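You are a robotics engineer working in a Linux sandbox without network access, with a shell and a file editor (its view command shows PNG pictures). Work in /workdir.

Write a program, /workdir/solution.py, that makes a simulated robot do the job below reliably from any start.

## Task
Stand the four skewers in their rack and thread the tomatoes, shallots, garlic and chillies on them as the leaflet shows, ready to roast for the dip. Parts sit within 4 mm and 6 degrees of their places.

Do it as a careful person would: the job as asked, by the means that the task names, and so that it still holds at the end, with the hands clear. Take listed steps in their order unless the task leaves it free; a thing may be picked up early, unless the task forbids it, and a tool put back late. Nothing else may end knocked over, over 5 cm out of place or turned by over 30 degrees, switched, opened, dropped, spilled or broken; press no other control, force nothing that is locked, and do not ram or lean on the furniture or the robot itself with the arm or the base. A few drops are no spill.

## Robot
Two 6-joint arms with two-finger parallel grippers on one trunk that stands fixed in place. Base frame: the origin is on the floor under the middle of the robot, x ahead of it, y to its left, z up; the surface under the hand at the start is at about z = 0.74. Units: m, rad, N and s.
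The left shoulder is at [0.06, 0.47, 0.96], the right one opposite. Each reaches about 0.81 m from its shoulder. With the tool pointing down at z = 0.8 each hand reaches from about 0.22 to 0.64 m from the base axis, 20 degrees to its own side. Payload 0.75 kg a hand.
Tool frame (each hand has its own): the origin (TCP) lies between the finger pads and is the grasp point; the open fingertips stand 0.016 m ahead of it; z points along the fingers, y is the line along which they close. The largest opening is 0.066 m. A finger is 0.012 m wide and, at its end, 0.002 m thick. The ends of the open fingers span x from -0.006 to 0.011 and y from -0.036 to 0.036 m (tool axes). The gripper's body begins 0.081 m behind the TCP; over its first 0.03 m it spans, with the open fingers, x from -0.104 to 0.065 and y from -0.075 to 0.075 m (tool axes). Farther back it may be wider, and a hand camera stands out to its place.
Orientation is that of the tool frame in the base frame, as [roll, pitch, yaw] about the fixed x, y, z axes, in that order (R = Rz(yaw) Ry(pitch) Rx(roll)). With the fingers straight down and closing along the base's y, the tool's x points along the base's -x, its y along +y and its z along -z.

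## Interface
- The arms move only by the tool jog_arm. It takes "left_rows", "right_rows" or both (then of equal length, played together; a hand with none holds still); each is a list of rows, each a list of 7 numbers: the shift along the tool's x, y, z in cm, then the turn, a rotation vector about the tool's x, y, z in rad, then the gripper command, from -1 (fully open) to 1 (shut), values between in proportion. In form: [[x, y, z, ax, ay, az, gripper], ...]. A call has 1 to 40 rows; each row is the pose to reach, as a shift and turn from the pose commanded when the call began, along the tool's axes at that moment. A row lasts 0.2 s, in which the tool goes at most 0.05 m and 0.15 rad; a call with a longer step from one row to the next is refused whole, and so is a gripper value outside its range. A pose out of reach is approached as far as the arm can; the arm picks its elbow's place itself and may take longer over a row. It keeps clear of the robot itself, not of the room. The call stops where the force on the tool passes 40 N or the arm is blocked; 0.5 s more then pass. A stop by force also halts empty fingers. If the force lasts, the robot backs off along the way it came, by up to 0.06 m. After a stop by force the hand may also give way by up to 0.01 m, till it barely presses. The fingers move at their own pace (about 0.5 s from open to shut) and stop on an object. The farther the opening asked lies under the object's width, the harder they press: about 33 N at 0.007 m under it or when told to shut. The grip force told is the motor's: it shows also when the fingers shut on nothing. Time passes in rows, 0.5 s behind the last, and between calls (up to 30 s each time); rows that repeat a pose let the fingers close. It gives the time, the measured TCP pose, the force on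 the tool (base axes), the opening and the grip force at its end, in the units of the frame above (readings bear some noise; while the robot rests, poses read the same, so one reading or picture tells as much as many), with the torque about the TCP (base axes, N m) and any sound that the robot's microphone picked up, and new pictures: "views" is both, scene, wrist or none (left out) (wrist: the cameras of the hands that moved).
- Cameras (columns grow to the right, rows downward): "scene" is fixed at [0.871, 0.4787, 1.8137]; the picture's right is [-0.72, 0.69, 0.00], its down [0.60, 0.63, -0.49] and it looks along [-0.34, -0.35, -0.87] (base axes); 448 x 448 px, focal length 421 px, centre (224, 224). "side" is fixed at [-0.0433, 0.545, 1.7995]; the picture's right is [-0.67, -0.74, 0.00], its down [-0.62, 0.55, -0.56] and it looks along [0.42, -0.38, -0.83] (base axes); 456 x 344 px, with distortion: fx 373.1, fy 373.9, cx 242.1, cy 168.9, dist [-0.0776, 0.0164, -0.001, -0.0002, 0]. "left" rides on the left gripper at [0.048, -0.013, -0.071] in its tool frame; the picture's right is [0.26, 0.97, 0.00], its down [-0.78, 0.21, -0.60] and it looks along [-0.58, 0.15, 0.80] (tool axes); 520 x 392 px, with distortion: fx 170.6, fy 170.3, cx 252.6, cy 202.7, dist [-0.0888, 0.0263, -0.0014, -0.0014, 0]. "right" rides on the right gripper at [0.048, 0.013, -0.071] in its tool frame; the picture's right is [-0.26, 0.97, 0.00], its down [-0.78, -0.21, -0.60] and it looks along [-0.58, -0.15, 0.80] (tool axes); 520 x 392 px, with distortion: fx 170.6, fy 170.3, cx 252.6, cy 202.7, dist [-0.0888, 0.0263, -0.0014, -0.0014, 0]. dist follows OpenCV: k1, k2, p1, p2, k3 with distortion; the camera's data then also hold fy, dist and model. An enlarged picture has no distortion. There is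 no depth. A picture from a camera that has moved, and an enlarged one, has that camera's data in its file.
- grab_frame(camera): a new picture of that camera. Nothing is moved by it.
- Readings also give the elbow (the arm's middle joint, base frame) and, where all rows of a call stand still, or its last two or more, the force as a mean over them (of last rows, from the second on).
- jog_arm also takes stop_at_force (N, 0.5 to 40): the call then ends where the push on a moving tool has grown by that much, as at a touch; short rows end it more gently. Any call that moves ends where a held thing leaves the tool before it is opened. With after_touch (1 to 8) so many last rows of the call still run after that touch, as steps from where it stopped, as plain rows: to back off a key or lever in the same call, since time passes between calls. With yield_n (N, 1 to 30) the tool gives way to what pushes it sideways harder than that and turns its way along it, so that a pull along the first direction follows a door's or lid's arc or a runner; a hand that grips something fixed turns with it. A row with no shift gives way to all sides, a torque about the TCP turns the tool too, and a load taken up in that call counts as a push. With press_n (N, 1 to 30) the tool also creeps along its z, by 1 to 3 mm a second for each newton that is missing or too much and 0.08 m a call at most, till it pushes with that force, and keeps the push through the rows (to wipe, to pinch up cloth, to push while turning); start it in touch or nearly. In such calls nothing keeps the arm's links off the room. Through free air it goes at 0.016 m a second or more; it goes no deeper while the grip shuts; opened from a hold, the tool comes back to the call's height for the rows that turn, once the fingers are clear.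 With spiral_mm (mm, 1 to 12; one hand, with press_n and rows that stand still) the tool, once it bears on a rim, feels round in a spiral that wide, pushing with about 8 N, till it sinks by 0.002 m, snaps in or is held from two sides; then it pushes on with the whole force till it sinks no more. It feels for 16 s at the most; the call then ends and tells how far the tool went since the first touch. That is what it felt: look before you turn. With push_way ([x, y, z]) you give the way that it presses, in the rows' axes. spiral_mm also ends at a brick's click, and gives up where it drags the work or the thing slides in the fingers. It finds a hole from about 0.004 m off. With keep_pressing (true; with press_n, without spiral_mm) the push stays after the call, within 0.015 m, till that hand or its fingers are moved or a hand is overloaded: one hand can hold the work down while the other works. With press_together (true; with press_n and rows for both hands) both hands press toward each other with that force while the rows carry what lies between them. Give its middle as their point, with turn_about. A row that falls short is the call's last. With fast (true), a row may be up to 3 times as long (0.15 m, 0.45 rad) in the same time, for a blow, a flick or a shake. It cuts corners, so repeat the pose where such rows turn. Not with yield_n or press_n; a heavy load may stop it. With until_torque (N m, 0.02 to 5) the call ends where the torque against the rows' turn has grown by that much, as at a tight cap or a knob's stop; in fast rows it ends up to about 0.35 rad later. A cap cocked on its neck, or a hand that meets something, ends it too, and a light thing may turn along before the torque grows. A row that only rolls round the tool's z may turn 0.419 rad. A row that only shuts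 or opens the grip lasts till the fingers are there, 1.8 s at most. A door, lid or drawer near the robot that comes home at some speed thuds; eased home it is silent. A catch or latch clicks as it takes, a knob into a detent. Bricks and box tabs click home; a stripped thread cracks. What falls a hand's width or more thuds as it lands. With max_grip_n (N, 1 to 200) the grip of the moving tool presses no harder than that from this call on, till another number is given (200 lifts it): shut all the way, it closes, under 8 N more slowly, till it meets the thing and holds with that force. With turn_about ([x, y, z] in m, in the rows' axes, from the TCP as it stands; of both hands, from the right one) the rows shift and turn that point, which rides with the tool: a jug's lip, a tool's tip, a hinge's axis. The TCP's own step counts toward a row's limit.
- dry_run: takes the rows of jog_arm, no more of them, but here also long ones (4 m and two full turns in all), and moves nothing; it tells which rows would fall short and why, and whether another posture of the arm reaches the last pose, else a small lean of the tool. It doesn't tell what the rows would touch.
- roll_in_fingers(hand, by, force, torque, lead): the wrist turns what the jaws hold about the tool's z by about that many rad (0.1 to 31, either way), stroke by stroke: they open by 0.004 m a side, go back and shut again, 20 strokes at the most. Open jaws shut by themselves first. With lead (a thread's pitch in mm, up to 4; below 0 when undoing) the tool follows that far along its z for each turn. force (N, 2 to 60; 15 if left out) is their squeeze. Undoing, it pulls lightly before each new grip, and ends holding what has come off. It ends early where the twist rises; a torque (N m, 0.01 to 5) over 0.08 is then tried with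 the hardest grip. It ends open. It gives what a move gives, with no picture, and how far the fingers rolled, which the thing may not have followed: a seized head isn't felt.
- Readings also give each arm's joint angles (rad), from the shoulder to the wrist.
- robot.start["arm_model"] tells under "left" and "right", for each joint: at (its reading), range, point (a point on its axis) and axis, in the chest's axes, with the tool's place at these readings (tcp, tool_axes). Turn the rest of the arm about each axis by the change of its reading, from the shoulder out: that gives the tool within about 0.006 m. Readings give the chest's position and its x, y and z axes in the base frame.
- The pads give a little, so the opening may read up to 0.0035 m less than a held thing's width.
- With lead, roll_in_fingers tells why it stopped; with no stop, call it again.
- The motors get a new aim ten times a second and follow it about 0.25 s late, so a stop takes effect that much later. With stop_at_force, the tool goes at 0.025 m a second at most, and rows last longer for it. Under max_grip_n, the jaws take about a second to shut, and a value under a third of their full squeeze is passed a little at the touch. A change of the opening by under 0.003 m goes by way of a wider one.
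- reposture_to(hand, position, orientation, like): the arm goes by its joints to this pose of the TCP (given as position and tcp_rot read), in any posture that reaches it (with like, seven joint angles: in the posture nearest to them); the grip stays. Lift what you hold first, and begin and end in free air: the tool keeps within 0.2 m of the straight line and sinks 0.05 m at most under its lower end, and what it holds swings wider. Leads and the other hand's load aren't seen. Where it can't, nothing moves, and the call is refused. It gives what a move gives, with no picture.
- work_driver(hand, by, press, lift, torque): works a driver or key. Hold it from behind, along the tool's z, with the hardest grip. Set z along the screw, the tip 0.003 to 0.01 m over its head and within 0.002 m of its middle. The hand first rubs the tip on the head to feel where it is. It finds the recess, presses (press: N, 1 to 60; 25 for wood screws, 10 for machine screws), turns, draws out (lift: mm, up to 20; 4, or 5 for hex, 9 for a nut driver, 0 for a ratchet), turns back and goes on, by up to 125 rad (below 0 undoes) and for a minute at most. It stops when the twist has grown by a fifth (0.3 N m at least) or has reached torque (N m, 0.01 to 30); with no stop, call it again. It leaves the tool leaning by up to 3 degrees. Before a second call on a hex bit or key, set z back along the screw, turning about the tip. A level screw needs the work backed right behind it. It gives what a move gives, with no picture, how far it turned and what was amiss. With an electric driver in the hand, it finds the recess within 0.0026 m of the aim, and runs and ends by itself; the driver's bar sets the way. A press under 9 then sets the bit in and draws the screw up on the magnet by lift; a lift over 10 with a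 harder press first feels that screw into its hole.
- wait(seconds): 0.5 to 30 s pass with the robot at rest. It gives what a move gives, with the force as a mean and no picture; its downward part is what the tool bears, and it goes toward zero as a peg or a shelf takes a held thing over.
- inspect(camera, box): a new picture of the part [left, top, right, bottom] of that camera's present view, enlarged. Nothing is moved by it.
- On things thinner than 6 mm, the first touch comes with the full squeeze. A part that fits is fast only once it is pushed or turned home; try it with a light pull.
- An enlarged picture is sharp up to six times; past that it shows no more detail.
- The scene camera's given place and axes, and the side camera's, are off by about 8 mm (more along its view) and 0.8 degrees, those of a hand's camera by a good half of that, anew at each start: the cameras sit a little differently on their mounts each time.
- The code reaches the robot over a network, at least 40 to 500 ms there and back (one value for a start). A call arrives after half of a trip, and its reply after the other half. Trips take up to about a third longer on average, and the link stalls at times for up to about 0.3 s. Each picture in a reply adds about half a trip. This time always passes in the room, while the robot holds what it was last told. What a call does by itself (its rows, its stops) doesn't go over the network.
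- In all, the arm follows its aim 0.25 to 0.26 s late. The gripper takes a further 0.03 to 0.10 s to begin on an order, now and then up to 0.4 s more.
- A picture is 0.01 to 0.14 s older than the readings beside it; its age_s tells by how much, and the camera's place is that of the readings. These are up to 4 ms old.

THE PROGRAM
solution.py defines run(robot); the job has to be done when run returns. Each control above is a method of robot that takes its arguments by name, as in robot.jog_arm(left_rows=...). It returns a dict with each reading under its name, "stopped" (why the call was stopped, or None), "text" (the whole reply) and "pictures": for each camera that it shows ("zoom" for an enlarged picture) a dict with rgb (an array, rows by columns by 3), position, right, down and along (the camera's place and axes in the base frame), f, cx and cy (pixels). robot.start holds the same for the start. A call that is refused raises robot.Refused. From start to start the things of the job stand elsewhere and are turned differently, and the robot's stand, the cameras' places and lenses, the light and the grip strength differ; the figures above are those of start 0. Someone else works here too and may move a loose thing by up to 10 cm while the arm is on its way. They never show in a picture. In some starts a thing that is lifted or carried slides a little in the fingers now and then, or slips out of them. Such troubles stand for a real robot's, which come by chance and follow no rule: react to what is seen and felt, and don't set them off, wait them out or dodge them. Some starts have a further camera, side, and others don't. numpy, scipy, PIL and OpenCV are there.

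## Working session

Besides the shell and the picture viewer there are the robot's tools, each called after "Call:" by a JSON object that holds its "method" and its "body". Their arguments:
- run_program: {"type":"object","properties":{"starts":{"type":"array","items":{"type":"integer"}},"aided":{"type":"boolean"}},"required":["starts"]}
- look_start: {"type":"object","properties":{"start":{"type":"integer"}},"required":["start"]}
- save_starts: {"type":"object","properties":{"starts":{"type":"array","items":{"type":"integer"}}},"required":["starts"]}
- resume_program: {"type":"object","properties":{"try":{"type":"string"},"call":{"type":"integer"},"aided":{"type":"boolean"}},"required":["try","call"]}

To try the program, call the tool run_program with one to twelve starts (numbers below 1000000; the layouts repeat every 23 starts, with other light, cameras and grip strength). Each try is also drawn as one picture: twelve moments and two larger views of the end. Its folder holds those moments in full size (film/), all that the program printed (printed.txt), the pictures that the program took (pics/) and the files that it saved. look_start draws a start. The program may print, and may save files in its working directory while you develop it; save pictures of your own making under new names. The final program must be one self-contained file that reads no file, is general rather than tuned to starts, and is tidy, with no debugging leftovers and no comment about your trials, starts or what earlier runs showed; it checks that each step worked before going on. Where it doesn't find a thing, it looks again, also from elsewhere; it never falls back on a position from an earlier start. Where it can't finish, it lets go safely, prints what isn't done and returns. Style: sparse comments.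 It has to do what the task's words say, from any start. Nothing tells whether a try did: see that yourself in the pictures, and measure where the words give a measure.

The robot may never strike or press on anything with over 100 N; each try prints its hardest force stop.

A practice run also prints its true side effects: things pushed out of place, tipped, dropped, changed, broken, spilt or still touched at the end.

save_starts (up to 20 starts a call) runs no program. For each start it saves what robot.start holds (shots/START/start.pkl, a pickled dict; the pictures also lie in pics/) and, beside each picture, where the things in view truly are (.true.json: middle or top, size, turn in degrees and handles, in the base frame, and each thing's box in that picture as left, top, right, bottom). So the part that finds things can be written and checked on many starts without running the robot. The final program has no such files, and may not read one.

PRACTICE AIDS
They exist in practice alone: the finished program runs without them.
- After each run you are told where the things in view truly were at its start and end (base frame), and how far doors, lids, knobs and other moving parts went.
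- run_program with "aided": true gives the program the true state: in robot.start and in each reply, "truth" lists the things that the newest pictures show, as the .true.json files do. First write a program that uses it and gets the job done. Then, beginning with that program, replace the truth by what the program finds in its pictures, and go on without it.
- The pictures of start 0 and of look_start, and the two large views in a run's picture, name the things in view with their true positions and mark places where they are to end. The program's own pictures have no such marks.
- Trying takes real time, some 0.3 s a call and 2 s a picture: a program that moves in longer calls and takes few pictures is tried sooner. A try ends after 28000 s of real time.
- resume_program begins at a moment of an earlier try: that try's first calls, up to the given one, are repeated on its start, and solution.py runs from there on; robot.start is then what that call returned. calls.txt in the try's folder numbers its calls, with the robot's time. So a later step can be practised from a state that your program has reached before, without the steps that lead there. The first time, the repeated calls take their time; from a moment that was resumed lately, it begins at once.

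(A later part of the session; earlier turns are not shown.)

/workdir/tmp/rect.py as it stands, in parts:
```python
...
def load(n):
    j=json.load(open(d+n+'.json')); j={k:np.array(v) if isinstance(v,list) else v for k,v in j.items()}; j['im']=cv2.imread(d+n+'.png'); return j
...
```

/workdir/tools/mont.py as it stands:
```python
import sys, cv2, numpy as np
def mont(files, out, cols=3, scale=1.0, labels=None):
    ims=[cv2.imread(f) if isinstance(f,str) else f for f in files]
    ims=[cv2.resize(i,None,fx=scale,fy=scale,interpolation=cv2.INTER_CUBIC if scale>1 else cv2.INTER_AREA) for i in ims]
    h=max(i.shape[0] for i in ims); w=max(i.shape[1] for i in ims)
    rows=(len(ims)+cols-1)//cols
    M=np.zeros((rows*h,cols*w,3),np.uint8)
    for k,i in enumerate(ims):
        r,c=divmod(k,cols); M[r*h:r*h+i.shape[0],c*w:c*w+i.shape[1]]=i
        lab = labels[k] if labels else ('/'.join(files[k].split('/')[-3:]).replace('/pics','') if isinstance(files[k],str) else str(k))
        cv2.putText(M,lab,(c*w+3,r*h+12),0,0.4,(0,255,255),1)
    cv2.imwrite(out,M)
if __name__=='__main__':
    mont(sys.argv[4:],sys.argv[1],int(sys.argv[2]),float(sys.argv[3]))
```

View /workdir/tmp/a.png

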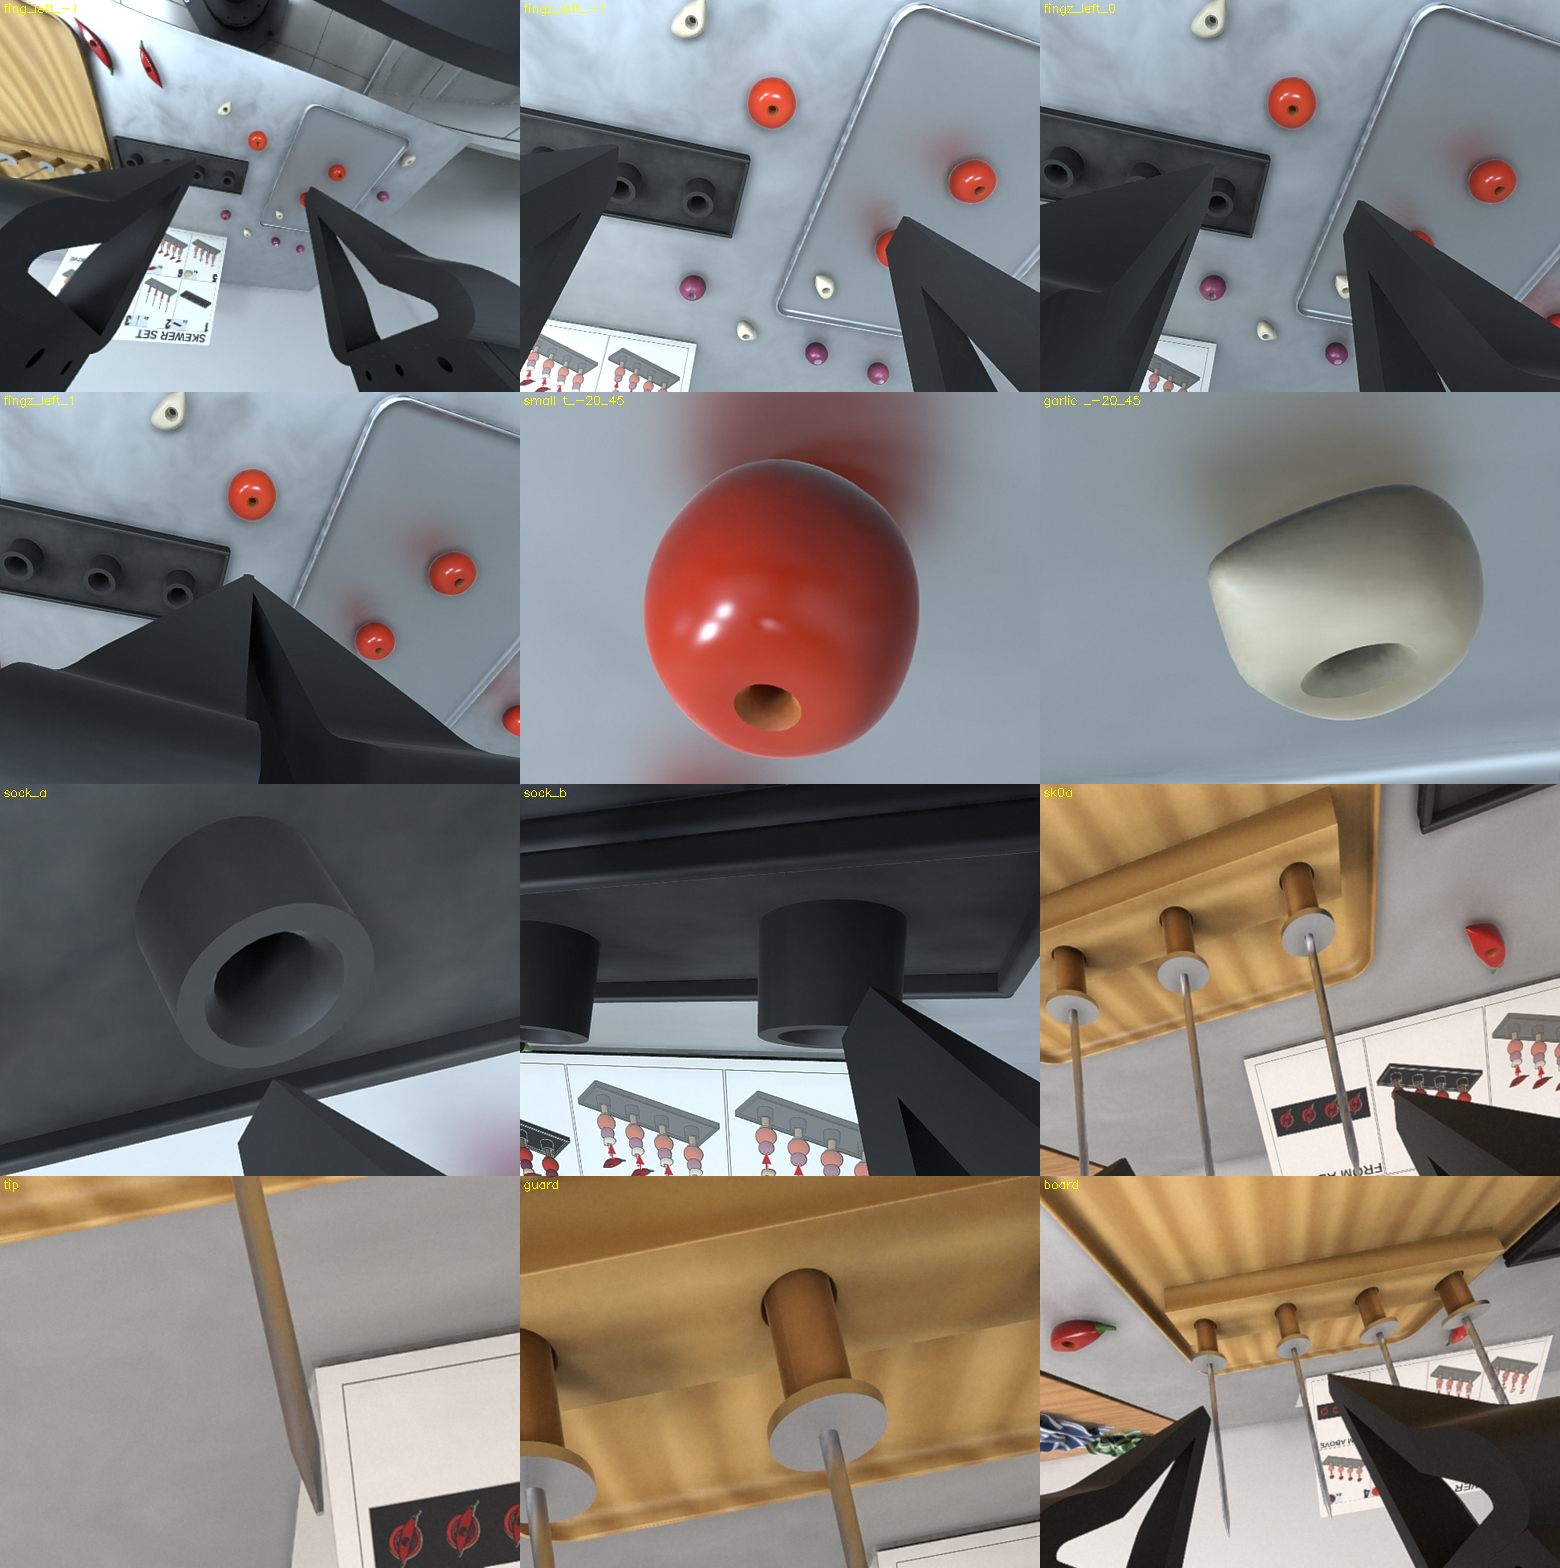

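View /workdir/tmp/b.png

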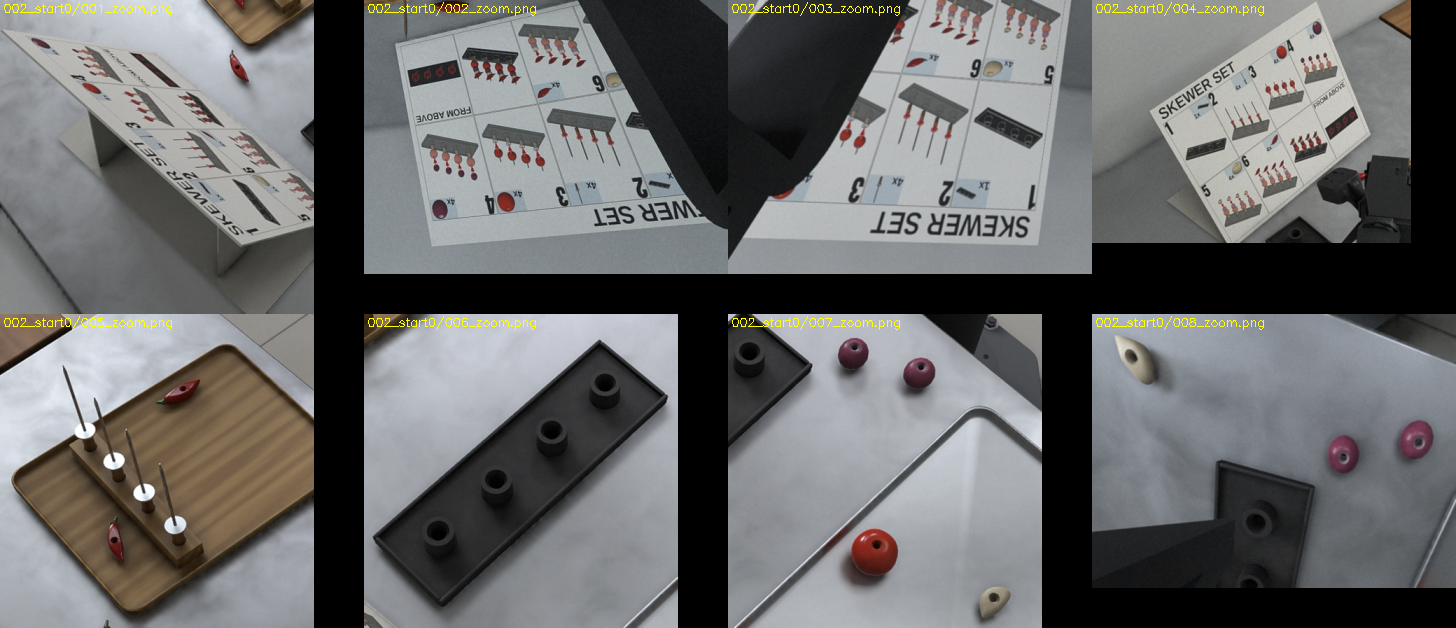

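```bash
cd /workdir; df -h . | tail -1; free -g | head -2; python3 tools/mont.py tmp/a.png 4 0.85 $(for i in 0 1 2 3 4 5 6 7 8 9 10 11 12 13 14 15 16 17 18 19; do echo shots/$i/pics/000_left.png; done); python3 - <<'E'
import pickle,numpy as np,json,glob
np.set_printoptions(precision=4,suppress=True,linewidth=200)
for s in (0,5,13):
    st=pickle.load(open(f'shots/{s}/start.pkl','rb'))
    for h in ('left','right'):
        m=st['arm_model'][h]
        if s==0: print({k:np.array(v) for k,v in m.items()})
        else: print(np.array(m['point'])[:2].ravel())
print(st.keys()); print({k:v for k,v in st['pictures']['left'].items() if k!='rgb'})
E
head -20 runs/010_start9/calls.txt | cut -c1-200; ls runs/010_start9/pics | head; cat runs/010_start9/pics/002_zoom.json
```

```text
/dev/vda        252G  1.7G   80G   3% /
               total        used        free      shared  buff/cache   available
Mem:               3           0           3           0           0           3
{'at': array([0.9006, 0.2698, 0.    , 1.3999, 0.    , 1.4844, 0.8994]), 'range': array([[-3.0543,  3.0543],
       [-1.8151,  1.2217],
       [ 0.    ,  0.    ],
       [ 0.0349,  3.1067],
       [-3.0543,  3.0543],
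       [-1.8326,  2.1991],
       [-3.0543,  3.0543]]), 'point': array([[ 0.06  ,  0.47  , -0.048 ],
       [ 0.06  ,  0.47  ,  0.    ],
       [ 0.06  ,  0.47  ,  0.    ],
       [ 0.1453,  0.3623,  0.2733],
       [ 0.269 ,  0.2064,  0.2535],
       [ 0.3308,  0.1284,  0.2436],
       [ 0.33  ,  0.1294,  0.1389]]), 'axis': array([[ 0.    ,  0.    , -1.    ],
       [ 0.7836,  0.6212,  0.    ],
       [ 0.    ,  0.    ,  0.    ],
       [ 0.7836,  0.6212,  0.    ],
       [-0.6182,  0.7798,  0.0988],
       [ 0.7836,  0.6212,  0.    ],
       [ 0.0078, -0.0099,  0.9999]]), 'slides': array([False, False, False, False, False, False, False]), 'tcp': array([0.3293, 0.1304, 0.0439]), 'tool_axes': array([[-1.    ,  0.0003,  0.007 ],
       [ 0.0004,  1.    ,  0.0099],
       [-0.007 ,  0.0099, -0.9999]])}
{'at': array([ 1.0441,  0.1826,  0.    ,  1.2601, -0.0005,  1.7104,  1.0416]), 'range': array([[-3.0543,  3.0543],
       [-1.8151,  1.2217],
       [ 0.    ,  0.    ],
       [ 0.0349,  3.1067],
       [-3.0543,  3.0543],
       [-1.8326,  2.1991],
       [-3.0543,  3.0543]]), 'point': array([[ 0.06  , -0.47  , -0.0481],
       [ 0.06  , -0.47  ,  0.    ],
       [ 0.06  , -0.47  ,  0.    ],
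       [ 0.1168, -0.3723,  0.2842],
       [ 0.2165, -0.2008,  0.3098],
       [ 0.2664, -0.1151,  0.3226],
       [ 0.2658, -0.1162,  0.2178]]), 'axis': array([[ 0.    ,  0.    ,  1.    ],
       [-0.8645,  0.5027,  0.    ],
       [ 0.    ,  0.    ,  0.    ],
       [-0.8645,  0.5027,  0.    ],
       [ 0.4985,  0.8574,  0.1278],
       [-0.8644,  0.5027, -0.0006],
       [-0.0053, -0.0102, -0.9999]]), 'slides': array([False, False, False, False, False, False, False]), 'tcp': array([ 0.2654, -0.1171,  0.1228]), 'tool_axes': array([[-1.    , -0.0016,  0.0045],
       [-0.0016,  0.9999, -0.0102],
       [-0.0045, -0.0102, -0.9999]])}
[ 0.06   0.47  -0.048  0.06   0.47   0.   ]
[ 0.06   -0.47   -0.0481  0.06   -0.47    0.    ]
[ 0.06   0.47  -0.048  0.06   0.47   0.   ]
[ 0.06   -0.47   -0.0481  0.06   -0.47    0.    ]
dict_keys(['stopped', 'text', 'clock', 'left_position', 'left_tcp_rot', 'left_contact_force', 'left_moment', 'left_grip_width', 'left_finger_force', 'left_joint angles', 'left_elbow', 'right_position', 'right_tcp_rot', 'right_contact_force', 'right_moment', 'right_grip_width', 'right_finger_force', 'right_joint angles', 'right_elbow', 'chest position', 'chest axes', 'pictures', 'arm_model'])
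{'position': array([0.3566, 0.2733, 1.1286]), 'right': array([-0.2574,  0.9663,  0.0077]), 'down': array([0.7813, 0.2034, 0.59  ]), 'along': array([ 0.5686,  0.1579, -0.8073]), 'f': 170.6, 'cx': 252.6, 'cy': 202.7, 'fy': 170.3, 'dist': array([-0.0888,  0.0263, -0.0014, -0.0014,  0.    ]), 'model': 'radial', 'age_s': 0.026}
1 1.2 s jog_arm
2 1.6 s inspect
3 3.2 s jog_arm
4 3.5 s inspect
5 5.1 s jog_arm
6 5.4 s inspect
7 7.3 s jog_arm
8 7.6 s inspect
9 9.0 s jog_arm
10 9.3 s inspect
11 10.9 s jog_arm
12 11.3 s inspect
13 12.9 s jog_arm
14 13.2 s inspect
15 15.0 s jog_arm
16 15.3 s inspect
17 18.1 s jog_arm
18 20.9 s jog_arm
19 21.2 s inspect
20 23.7 s jog_arm
000_left.json
000_left.png
000_right.json
000_right.png
000_scene.json
000_scene.png
000_side.json
000_side.png
001_left.json
001_left.png
{"position": [0.2772, 0.1273, 1.1089], "right": [-0.2555, 0.9668, 0.0123], "down": [0.7808, 0.1987, 0.5923], "along": [0.5701, 0.1609, -0.8056], "f": 419.3, "cx": 239.0, "cy": 256.6, "age_s": 0.033}
```

View /workdir/tmp/a.png

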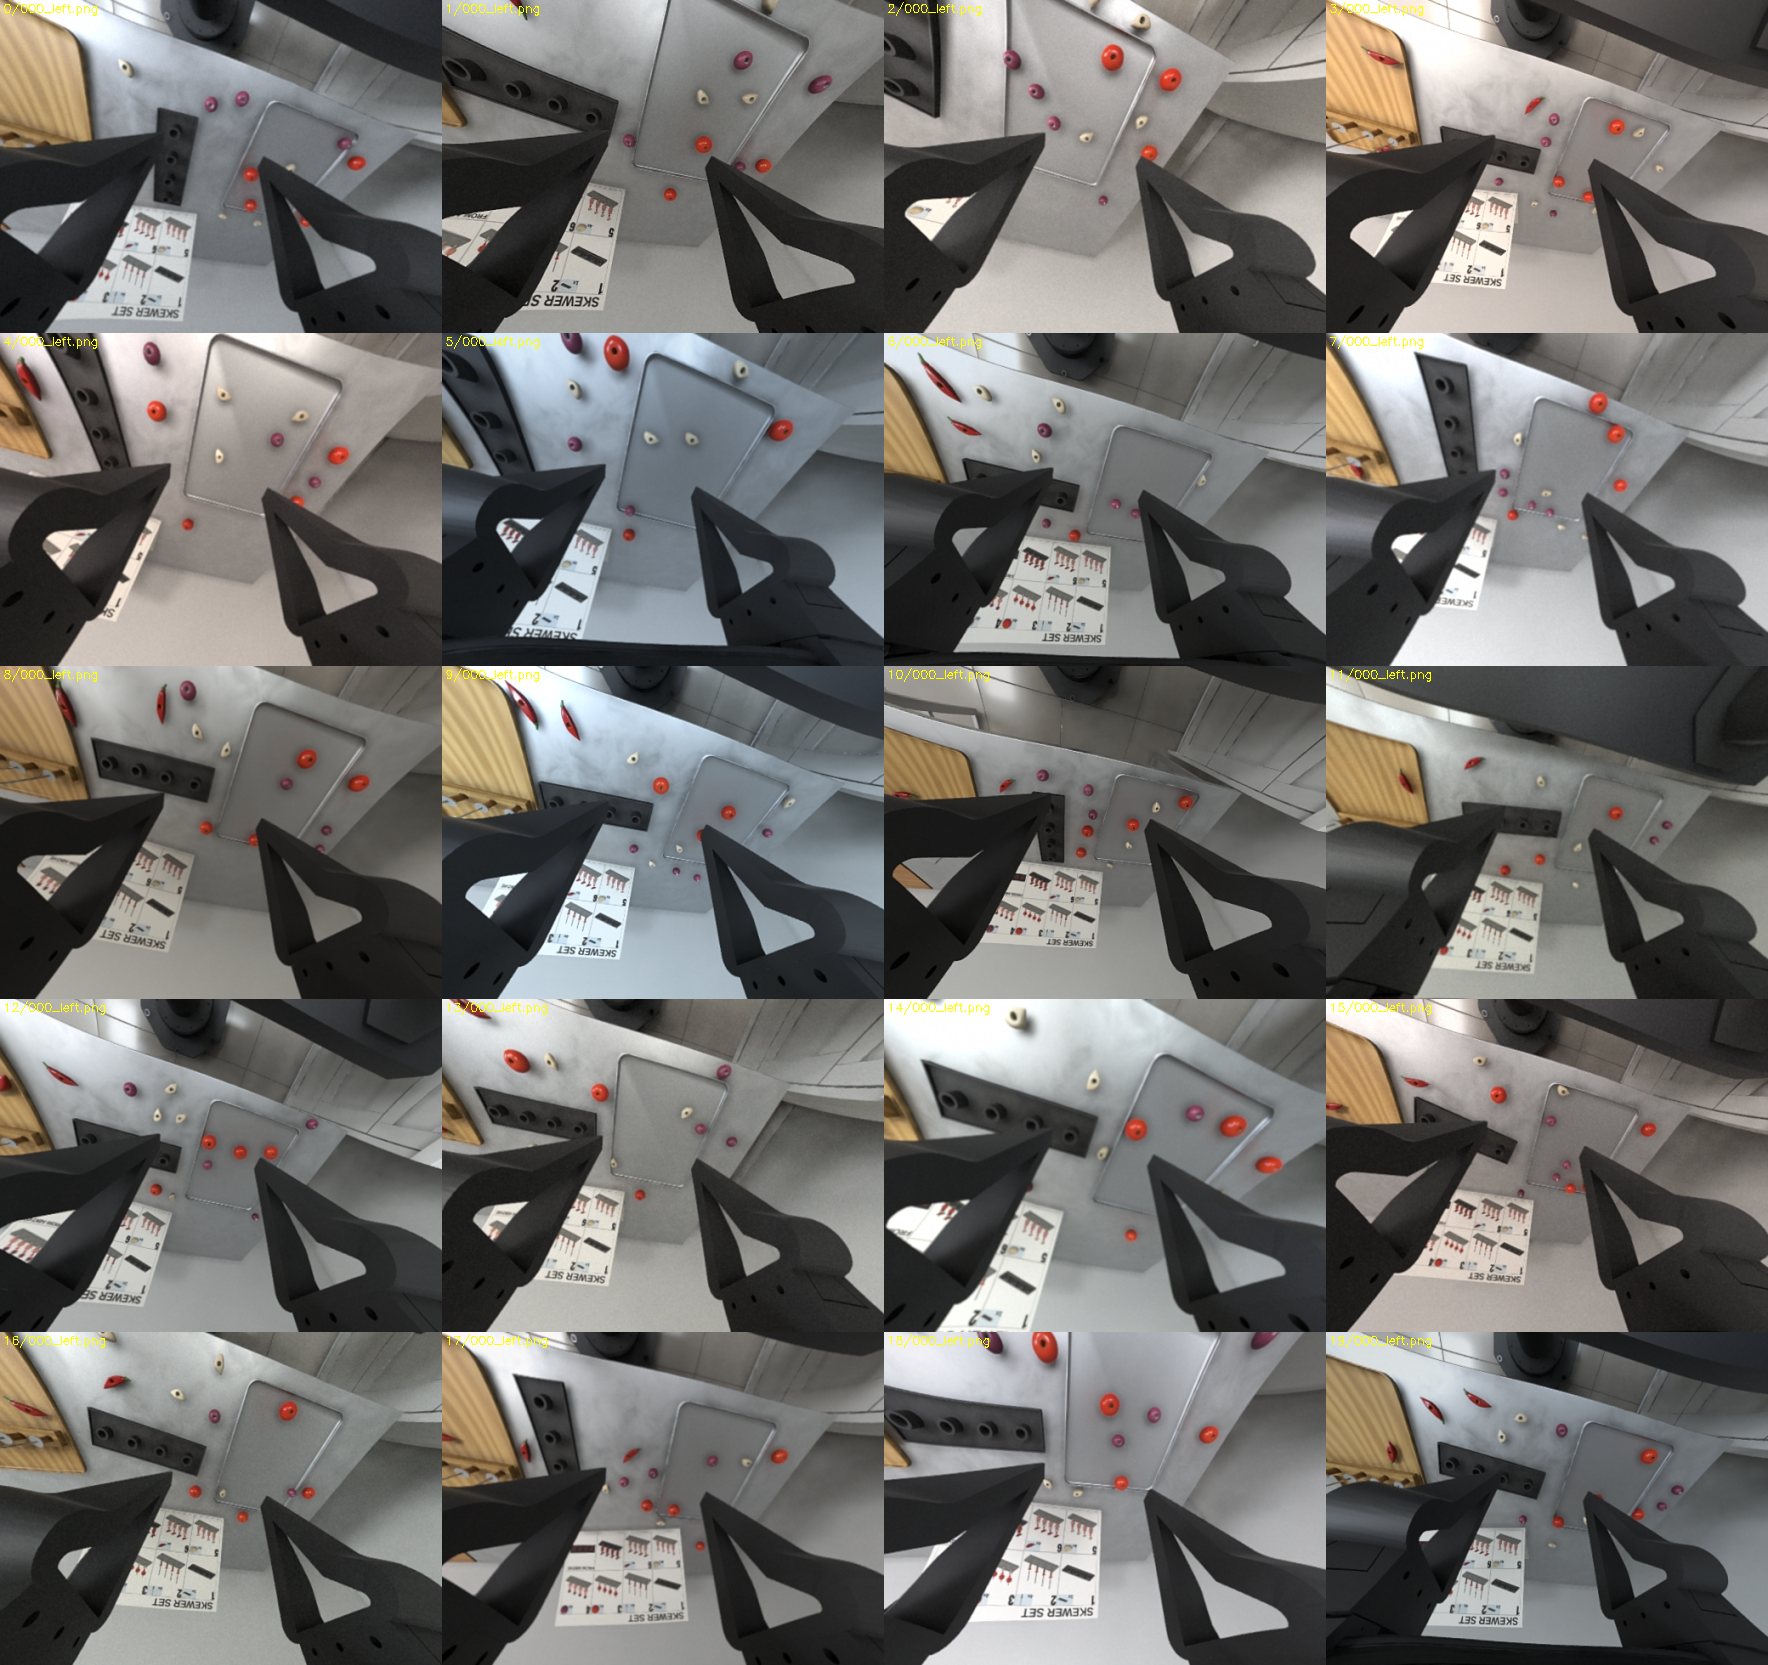

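```bash
mkdir -p /workdir/parts /workdir/dev; cd /workdir
cat > parts/10_kin.py <<'E'
import cv2
import numpy as np
from scipy.optimize import least_squares
from scipy.spatial.transform import Rotation

rad = np.radians
UP = np.array([0.0, 0.0, 1.0])


class Trouble(Exception):
    """A step did not work out."""


def norm(v):
    return np.linalg.norm(v, axis=-1)


def unit(v):
    return v / norm(v)[..., None]


def wrap(angle, period=2 * np.pi):
    return (angle + period / 2) % period - period / 2


def heading(angle):
    return np.stack([np.cos(angle), np.sin(angle), np.zeros_like(angle)], -1)


def rot(axis, angle):
    angle = np.asarray(angle, float)
    i, j = (axis + 1) % 3, (axis + 2) % 3
    m = np.zeros(angle.shape + (3, 3))
    m[..., axis, axis] = 1
    m[..., i, i] = m[..., j, j] = np.cos(angle)
    m[..., j, i] = np.sin(angle)
    m[..., i, j] = -np.sin(angle)
    return m


def expm(vector):
    return Rotation.from_rotvec(vector).as_matrix()


def logm(matrix):
    return Rotation.from_matrix(matrix).as_rotvec()


def tool_axes(azimuth, tilt, lean=0.0):
    """Fingers down, tipped towards the azimuth by tilt and across it by lean."""
    return rot(2, azimuth) @ rot(0, lean) @ rot(1, np.pi - np.asarray(tilt))


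# Arm kinematics, from the shoulder.
UPPER_ARM, FOREARM, HAND, BEND = 0.3059, 0.300, 0.1997, 0.1963
JOINT_MIN = np.array([-3.04, -1.80, 0.24, -3.04, 0.03, -3.04])
JOINT_MAX = np.array([3.04, 1.218, 3.09, 3.04, 2.19, 3.04])
JOINT_SPARE = np.array([0.1, 0.03, 0.17, 0.1, 0.17, 0.1])


def forward(q):
    waist = rot(2, q[..., 0])
    fore = waist @ rot(1, q[..., 1] + q[..., 2])
    axes = fore @ rot(2, q[..., 3]) @ rot(1, q[..., 4]) @ rot(2, q[..., 5])
    upper = waist @ rot(1, q[..., 1] + BEND)
    return upper[..., 2] * UPPER_ARM + fore[..., 2] * FOREARM + axes[..., 2] * HAND, axes


def inverse(point, axes):
    wrist = point - HAND * axes[..., 2]
    waist = np.arctan2(wrist[..., 1], wrist[..., 0])
    cosine = (norm(wrist) ** 2 - UPPER_ARM ** 2 - FOREARM ** 2) / (2 * UPPER_ARM * FOREARM)
    elbow = np.arccos(np.clip(cosine, -1, 1))
    upper = np.arctan2(norm(wrist[..., :2]), wrist[..., 2]) - np.arctan2(
        FOREARM * np.sin(elbow), UPPER_ARM + FOREARM * np.cos(elbow))
    m = np.swapaxes(rot(2, waist) @ rot(1, upper + elbow), -1, -2) @ axes
    return np.stack([waist, upper - BEND, elbow + BEND, np.arctan2(m[..., 1, 2], m[..., 0, 2]),
                     np.arccos(np.clip(m[..., 2, 2], -1, 1)), np.arctan2(m[..., 2, 1], -m[..., 2, 0])], -1)
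E
cat > dev/rec.py <<'E'


# ---- dev only ----
import pickle as _pk, traceback as _tb
LOG = []
def _strip(r):
    if not isinstance(r, dict): return r
    o = dict(r)
    if o.get('pictures'): o['pictures'] = {k: {a: b for a, b in v.items() if a != 'rgb'} for k, v in o['pictures'].items()}
    return o
class _Rec:
    def __init__(s, robot):
        s._r = robot; s.start = robot.start; s.Refused = robot.Refused; s.calls = [('start', {}, _strip(robot.start))]
    def __getattr__(s, name):
        f = getattr(s._r, name)
        def g(**kw):
            try: r = f(**kw)
            except s.Refused as e:
                s.calls.append((name, kw, 'refused: %s' % e)); raise
            s.calls.append((name, kw, _strip(r))); return r
        return g
_run = run
_REC = [None]
def run(robot):
    rec = _REC[0] = _Rec(robot)
    try: _run(rec)
    except Exception: print(_tb.format_exc()[-1500:])
    finally: _pk.dump((rec.calls, LOG), open('rec.pkl', 'wb'))
E
cat > tmp/e6.py <<'E'

class Arm:
    def __init__(s, robot, side):
        s.robot=robot; s.side=side; s.base=np.array(robot.start['arm_model'][side]['point'][1])+robot.start['chest position']
        s.read(robot.start); s.sent=s.q.copy(); s.g=-1.0
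        s.sign=np.array([-1 if side=='left' else 1]+[1]*5)
    def read(s,r):
        s.r=r; s.q=inverse(np.array(r[s.side+'_position'])-s.base, Rotation.from_euler('xyz',r[s.side+'_tcp_rot']).as_matrix())
    def sync(s,dz=0.01):
        p,R=forward(s.q); p=p+[0,0,dz]
        r=s.robot.reposture_to(hand=s.side,position=[float(v) for v in p+s.base],orientation=[float(v) for v in Rotation.from_matrix(R).as_euler('xyz')],like=list(s.r[s.side+'_joint angles']))
        s.sent=inverse(p,R); s.read(r); return r
    def ok(s,q): return np.all(q>JOINT_MIN+JOINT_SPARE*0.5) and np.all(q<JOINT_MAX-JOINT_SPARE*0.5)
    def ik(s,p,R): return inverse(np.array(p)-s.base,R)
    def goq(s,q,tag='',step=0.04,hold=0,g=None,**kw):
        if g is not None: s.g=float(g)
        for n in range(1,41):
            qs=s.sent+np.linspace(0,1,n+1)[:,None]*(q-s.sent); P,R=forward(qs)
            if norm(np.diff(P,axis=0)).max()<step and norm(logm(np.swapaxes(R[:-1],1,2)@R[1:])).max()<0.14: break
        rows=np.c_[(P[1:]-P[0])@R[0]*100,logm(R[0].T@R[1:]),np.full(n,s.g)].tolist(); rows+=[rows[-1]]*hold
        r=s.robot.jog_arm(**{s.side+'_rows':rows},**kw); prev=s.q; s.read(r); s.sent=q.copy()
        LOG.append((s.side,tag,len(_REC[0].calls)-1,q.copy(),prev,s.q.copy(),r['stopped']))
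        if r['stopped']: print(tag,r['stopped']); s.sent=s.q.copy()
        return r
    def go(s,p,R,tag='',**kw):
        q=s.ik(p,R)
        if not s.ok(q): print('unreach',tag); return None
        return s.goq(q,tag,**kw)
def project(pic,P):
    d=np.asarray(P,float)-pic['position']
    x=d@pic['right']/(d@pic['along']); y=d@pic['down']/(d@pic['along'])
    k1,k2,p1,p2,k3=pic['dist']; r2=x*x+y*y; s=1+k1*r2+k2*r2*r2
    return np.array([pic['cx']+pic['f']*x*s,pic['cy']+pic['fy']*y*s])
def zoom(A,u,v,k,tag):
    w=260/k; h=196/k; u=np.clip(u,w+1,519-w); v=np.clip(v,h+1,391-h)
    A.robot.inspect(camera=A.side,box=[int(u-w),int(v-h),int(u+w),int(v+h)]); LOG.append((A.side,tag,len(_REC[0].calls)-1))
SURVEY={'left':[(0.33,0.42,1.05,0,5,0),(0.42,0.55,0.98,25,15,15),(0.56,0.47,0.97,-20,5,-15),(0.58,0.30,0.99,20,0,0),(0.46,0.30,0.90,-75,20,0),(0.36,0.28,0.92,40,25,-10),(0.30,0.16,1.0,-10,-5,20),(0.40,0.06,1.0,-60,0,0),(0.55,0.12,1.02,-25,25,-15),(0.47,0.17,0.97,70,0,-15),(0.30,0.03,1.05,-100,15,0),(0.36,0.2,1.1,-30,10,0)],
 'right':[(0.33,-0.42,1.05,0,5,0),(0.42,-0.55,1.0,30,15,-15),(0.56,-0.42,1.02,20,5,15),(0.56,-0.25,1.03,70,10,0),(0.36,-0.28,1.0,-10,15,15),(0.30,-0.16,1.0,10,-5,-20),(0.40,-0.06,1.0,70,0,0),(0.52,-0.05,1.02,45,30,15),(0.33,0.04,0.97,100,20,0),(0.42,0.10,1.0,60,35,-10),(0.28,0.0,0.93,20,15,20),(0.36,-0.1,1.1,40,15,0)]}
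def run(robot):
    L,R=Arm(robot,'left'),Arm(robot,'right'); T=robot.start.get('truth',[])
    print(L.sync()['text'][:600]); R.sync()
    park=lambda A:A.go([0.25,0.47 if A is L else -0.47,1.08],tool_axes(0,0),'park')
    pics=[]
    for A,B in ((L,R),(R,L)):
        park(B)
        for k,(x,y,z,a,t,l) in enumerate(SURVEY[A.side]):
            r=A.go([x,y,z],tool_axes(rad(a),rad(t),rad(l)),'survey',hold=1,views='wrist')
            if r and A is R: pics.append(r['pictures']['right'])
            if r and k%3==0: zoom(A,255,180,3,'fing')
        for g in (-0.3,0.4,1,-1):
            A.goq(A.sent,'grip',g=g,hold=2,views='wrist')
    if not T: return
    CH=[]
    for pic in pics:
        im=pic['rgb'].astype(float); m=((im[...,0]-im[...,1]*1.7>12)&(im[...,1]<im[...,2]*1.5+8)).astype(np.uint8)
        n,lab,st,ce=cv2.connectedComponentsWithStats(m)
        for i in range(1,n):
            if st[i,4]<60: continue
            x=cv2.undistortPoints(ce[i][None,None],np.array([[pic['f'],0,pic['cx']],[0,pic['fy'],pic['cy']],[0,0,1]]),np.array(pic['dist']))[0,0]
            d=pic['right']*x[0]+pic['down']*x[1]+pic['along']; P=pic['position']+d*(0.75-pic['position'][2])/d[2]
            if d[2]<0 and 0.2<P[0]<0.76 and min(norm(P[:2]-t['centre'][:2]) for t in T if t['name'] in('small tomato','shallot'))>0.05 and P[1]<0.2: CH.append(P)
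    G=[]
    for P in CH:
        for g in G:
            if norm(np.mean(g,0)-P)<0.05: g.append(P); break
        else: G.append([P])
    G=sorted([np.median(g,0) for g in G if len(g)>2],key=lambda p:p[0]); print(np.round(G,3))
    def closeups(A,P,tag,k):
        P=np.array(P); ra=np.arctan2(*(P-A.base)[1::-1])
        for da,t in ((0,-18),(0,10),(0,35),(60,25),(-60,25),(110,25),(-110,25),(60,-10)):
            Rt=tool_axes(ra+rad(da),rad(t)); p=P-Rt[:,2]*0.085+[0,0,0.02]
            if not A.ok(A.ik(p,Rt)): continue
            r=A.go(p,Rt,tag+'_full',hold=1,views='wrist'); zoom(A,*project(r['pictures'][A.side],P),k,tag)
        A.go(P*[1,1,0]+[-0.05,0,1.0],tool_axes(ra,0.2),'up')
    for P in [g for g in G if g[0]<0.42][:2]:
        A=R if P[1]<0.03 else L
        park(L if A is R else R); A.go([0.3,P[1],1.0],tool_axes(0,0),'up'); closeups(A,P,'chilli',3.5)
    park(R)
    for n in ('shallot','garlic clove','small tomato'):
        P=min([t['centre'] for t in T if t['name']==n],key=lambda c:norm(np.array(c)-L.base))
        L.go([P[0]-0.05,P[1],1.0],tool_axes(0,0),'up'); closeups(L,P,n,4.5)
    for A in (L,R):
        park(L if A is R else R); s=1 if A is L else -1
        for p,a,t in (([0.35,0.25*s,1.0],-30*s,5),([0.47,0.05*s,1.0],-40*s,25),([0.25,0.05*s,0.97],-70*s,0)):
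            q=A.ik(p,tool_axes(rad(a),rad(t))); A.goq(q,'fr')
            for sg in (np.array([1,1,-1,1,-1,1]),-np.array([1,1,-1,1,-1,1])):
                A.goq(q-sg*0.07,'fr'); A.goq(q,'fr'); A.goq(q,'fr_hold',hold=3)
                for d in (0.003,0.006,0.012): A.goq(q+sg*d,'fr_small')
E
cat parts/10_kin.py tmp/e6.py dev/rec.py > solution.py
python3 - <<'E'
exec(open('/workdir/parts/10_kin.py').read()); src=open('/workdir/tmp/e6.py').read(); exec(src.split('def run')[0])
np.set_printoptions(precision=2,suppress=True)
print(tool_axes(0,0),tool_axes(0,0.5))
for side in SURVEY:
    b=np.array([0.06,0.47 if side=='left' else -0.47,0.96])
    for x,y,z,a,t,l in SURVEY[side]:
        R=tool_axes(rad(a),rad(t),rad(l)); q=inverse(np.array([x,y,z])-b,R); print(side,q,np.all(q>JOINT_MIN+JOINT_SPARE) and np.all(q<JOINT_MAX-JOINT_SPARE), norm(forward(q)[0]+b-[x,y,z])<1e-6)
E
```

```text
[[-1.  0.  0.]
 [ 0.  1.  0.]
 [-0.  0. -1.]] [[-0.88  0.    0.48]
 [ 0.    1.    0.  ]
 [-0.48  0.   -0.88]]
left [-0.2  -0.33  1.95  0.02  1.44 -0.2 ] True True
left [ 0.04 -0.03  1.93  0.38  1.12 -0.51] True True
left [ 0.11  0.54  1.11 -0.27  1.53  0.46] True True
left [-0.32  0.78  0.6   0.    1.76 -0.67] True True
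left [-0.27  0.26  1.82 -0.38  0.91  1.26] True True
left [-0.8  -0.01  2.16  0.56  0.87 -1.87] True True
left [-1.    0.33  1.36  0.17  1.76 -0.83] True True
left [-0.88  0.69  0.73 -0.    1.72  0.17] True True
left [-0.56  0.57  0.95 -0.2   1.15 -0.14] True True
left [-0.66  0.37  1.39  0.09  1.14 -1.91] True True
left [-1.    0.37  1.13 -0.18  1.46  0.75] True True
left [-0.75  0.04  1.4   0.04  1.53 -0.23] True True
right [ 0.2  -0.33  1.95 -0.02  1.44  0.2 ] True True
right [-0.21 -0.17  2.01 -0.01  0.93 -0.76] True True
right [-0.01  0.53  0.97  0.28  1.65 -0.32] True True
right [ 0.37  0.65  0.7   0.13  1.67 -0.83] True True
right [ 0.56 -0.22  2.05  0.02  0.93  0.76] True True
right [ 1.    0.33  1.36 -0.17  1.76  0.83] True True
right [ 0.88  0.69  0.73  0.    1.72 -0.34] True True
right [ 0.65  0.65  0.85  0.32  1.16 -0.12] True True
right [ 1.    0.63  0.97  0.24  1.28 -0.78] True True
right [ 1.05  0.83  0.59 -0.16  1.1  -0.03] True True
right [1.11 0.34 1.61 0.09 0.76 0.76] True True
right [ 0.91  0.25  1.13 -0.06  1.5   0.21] True True
```

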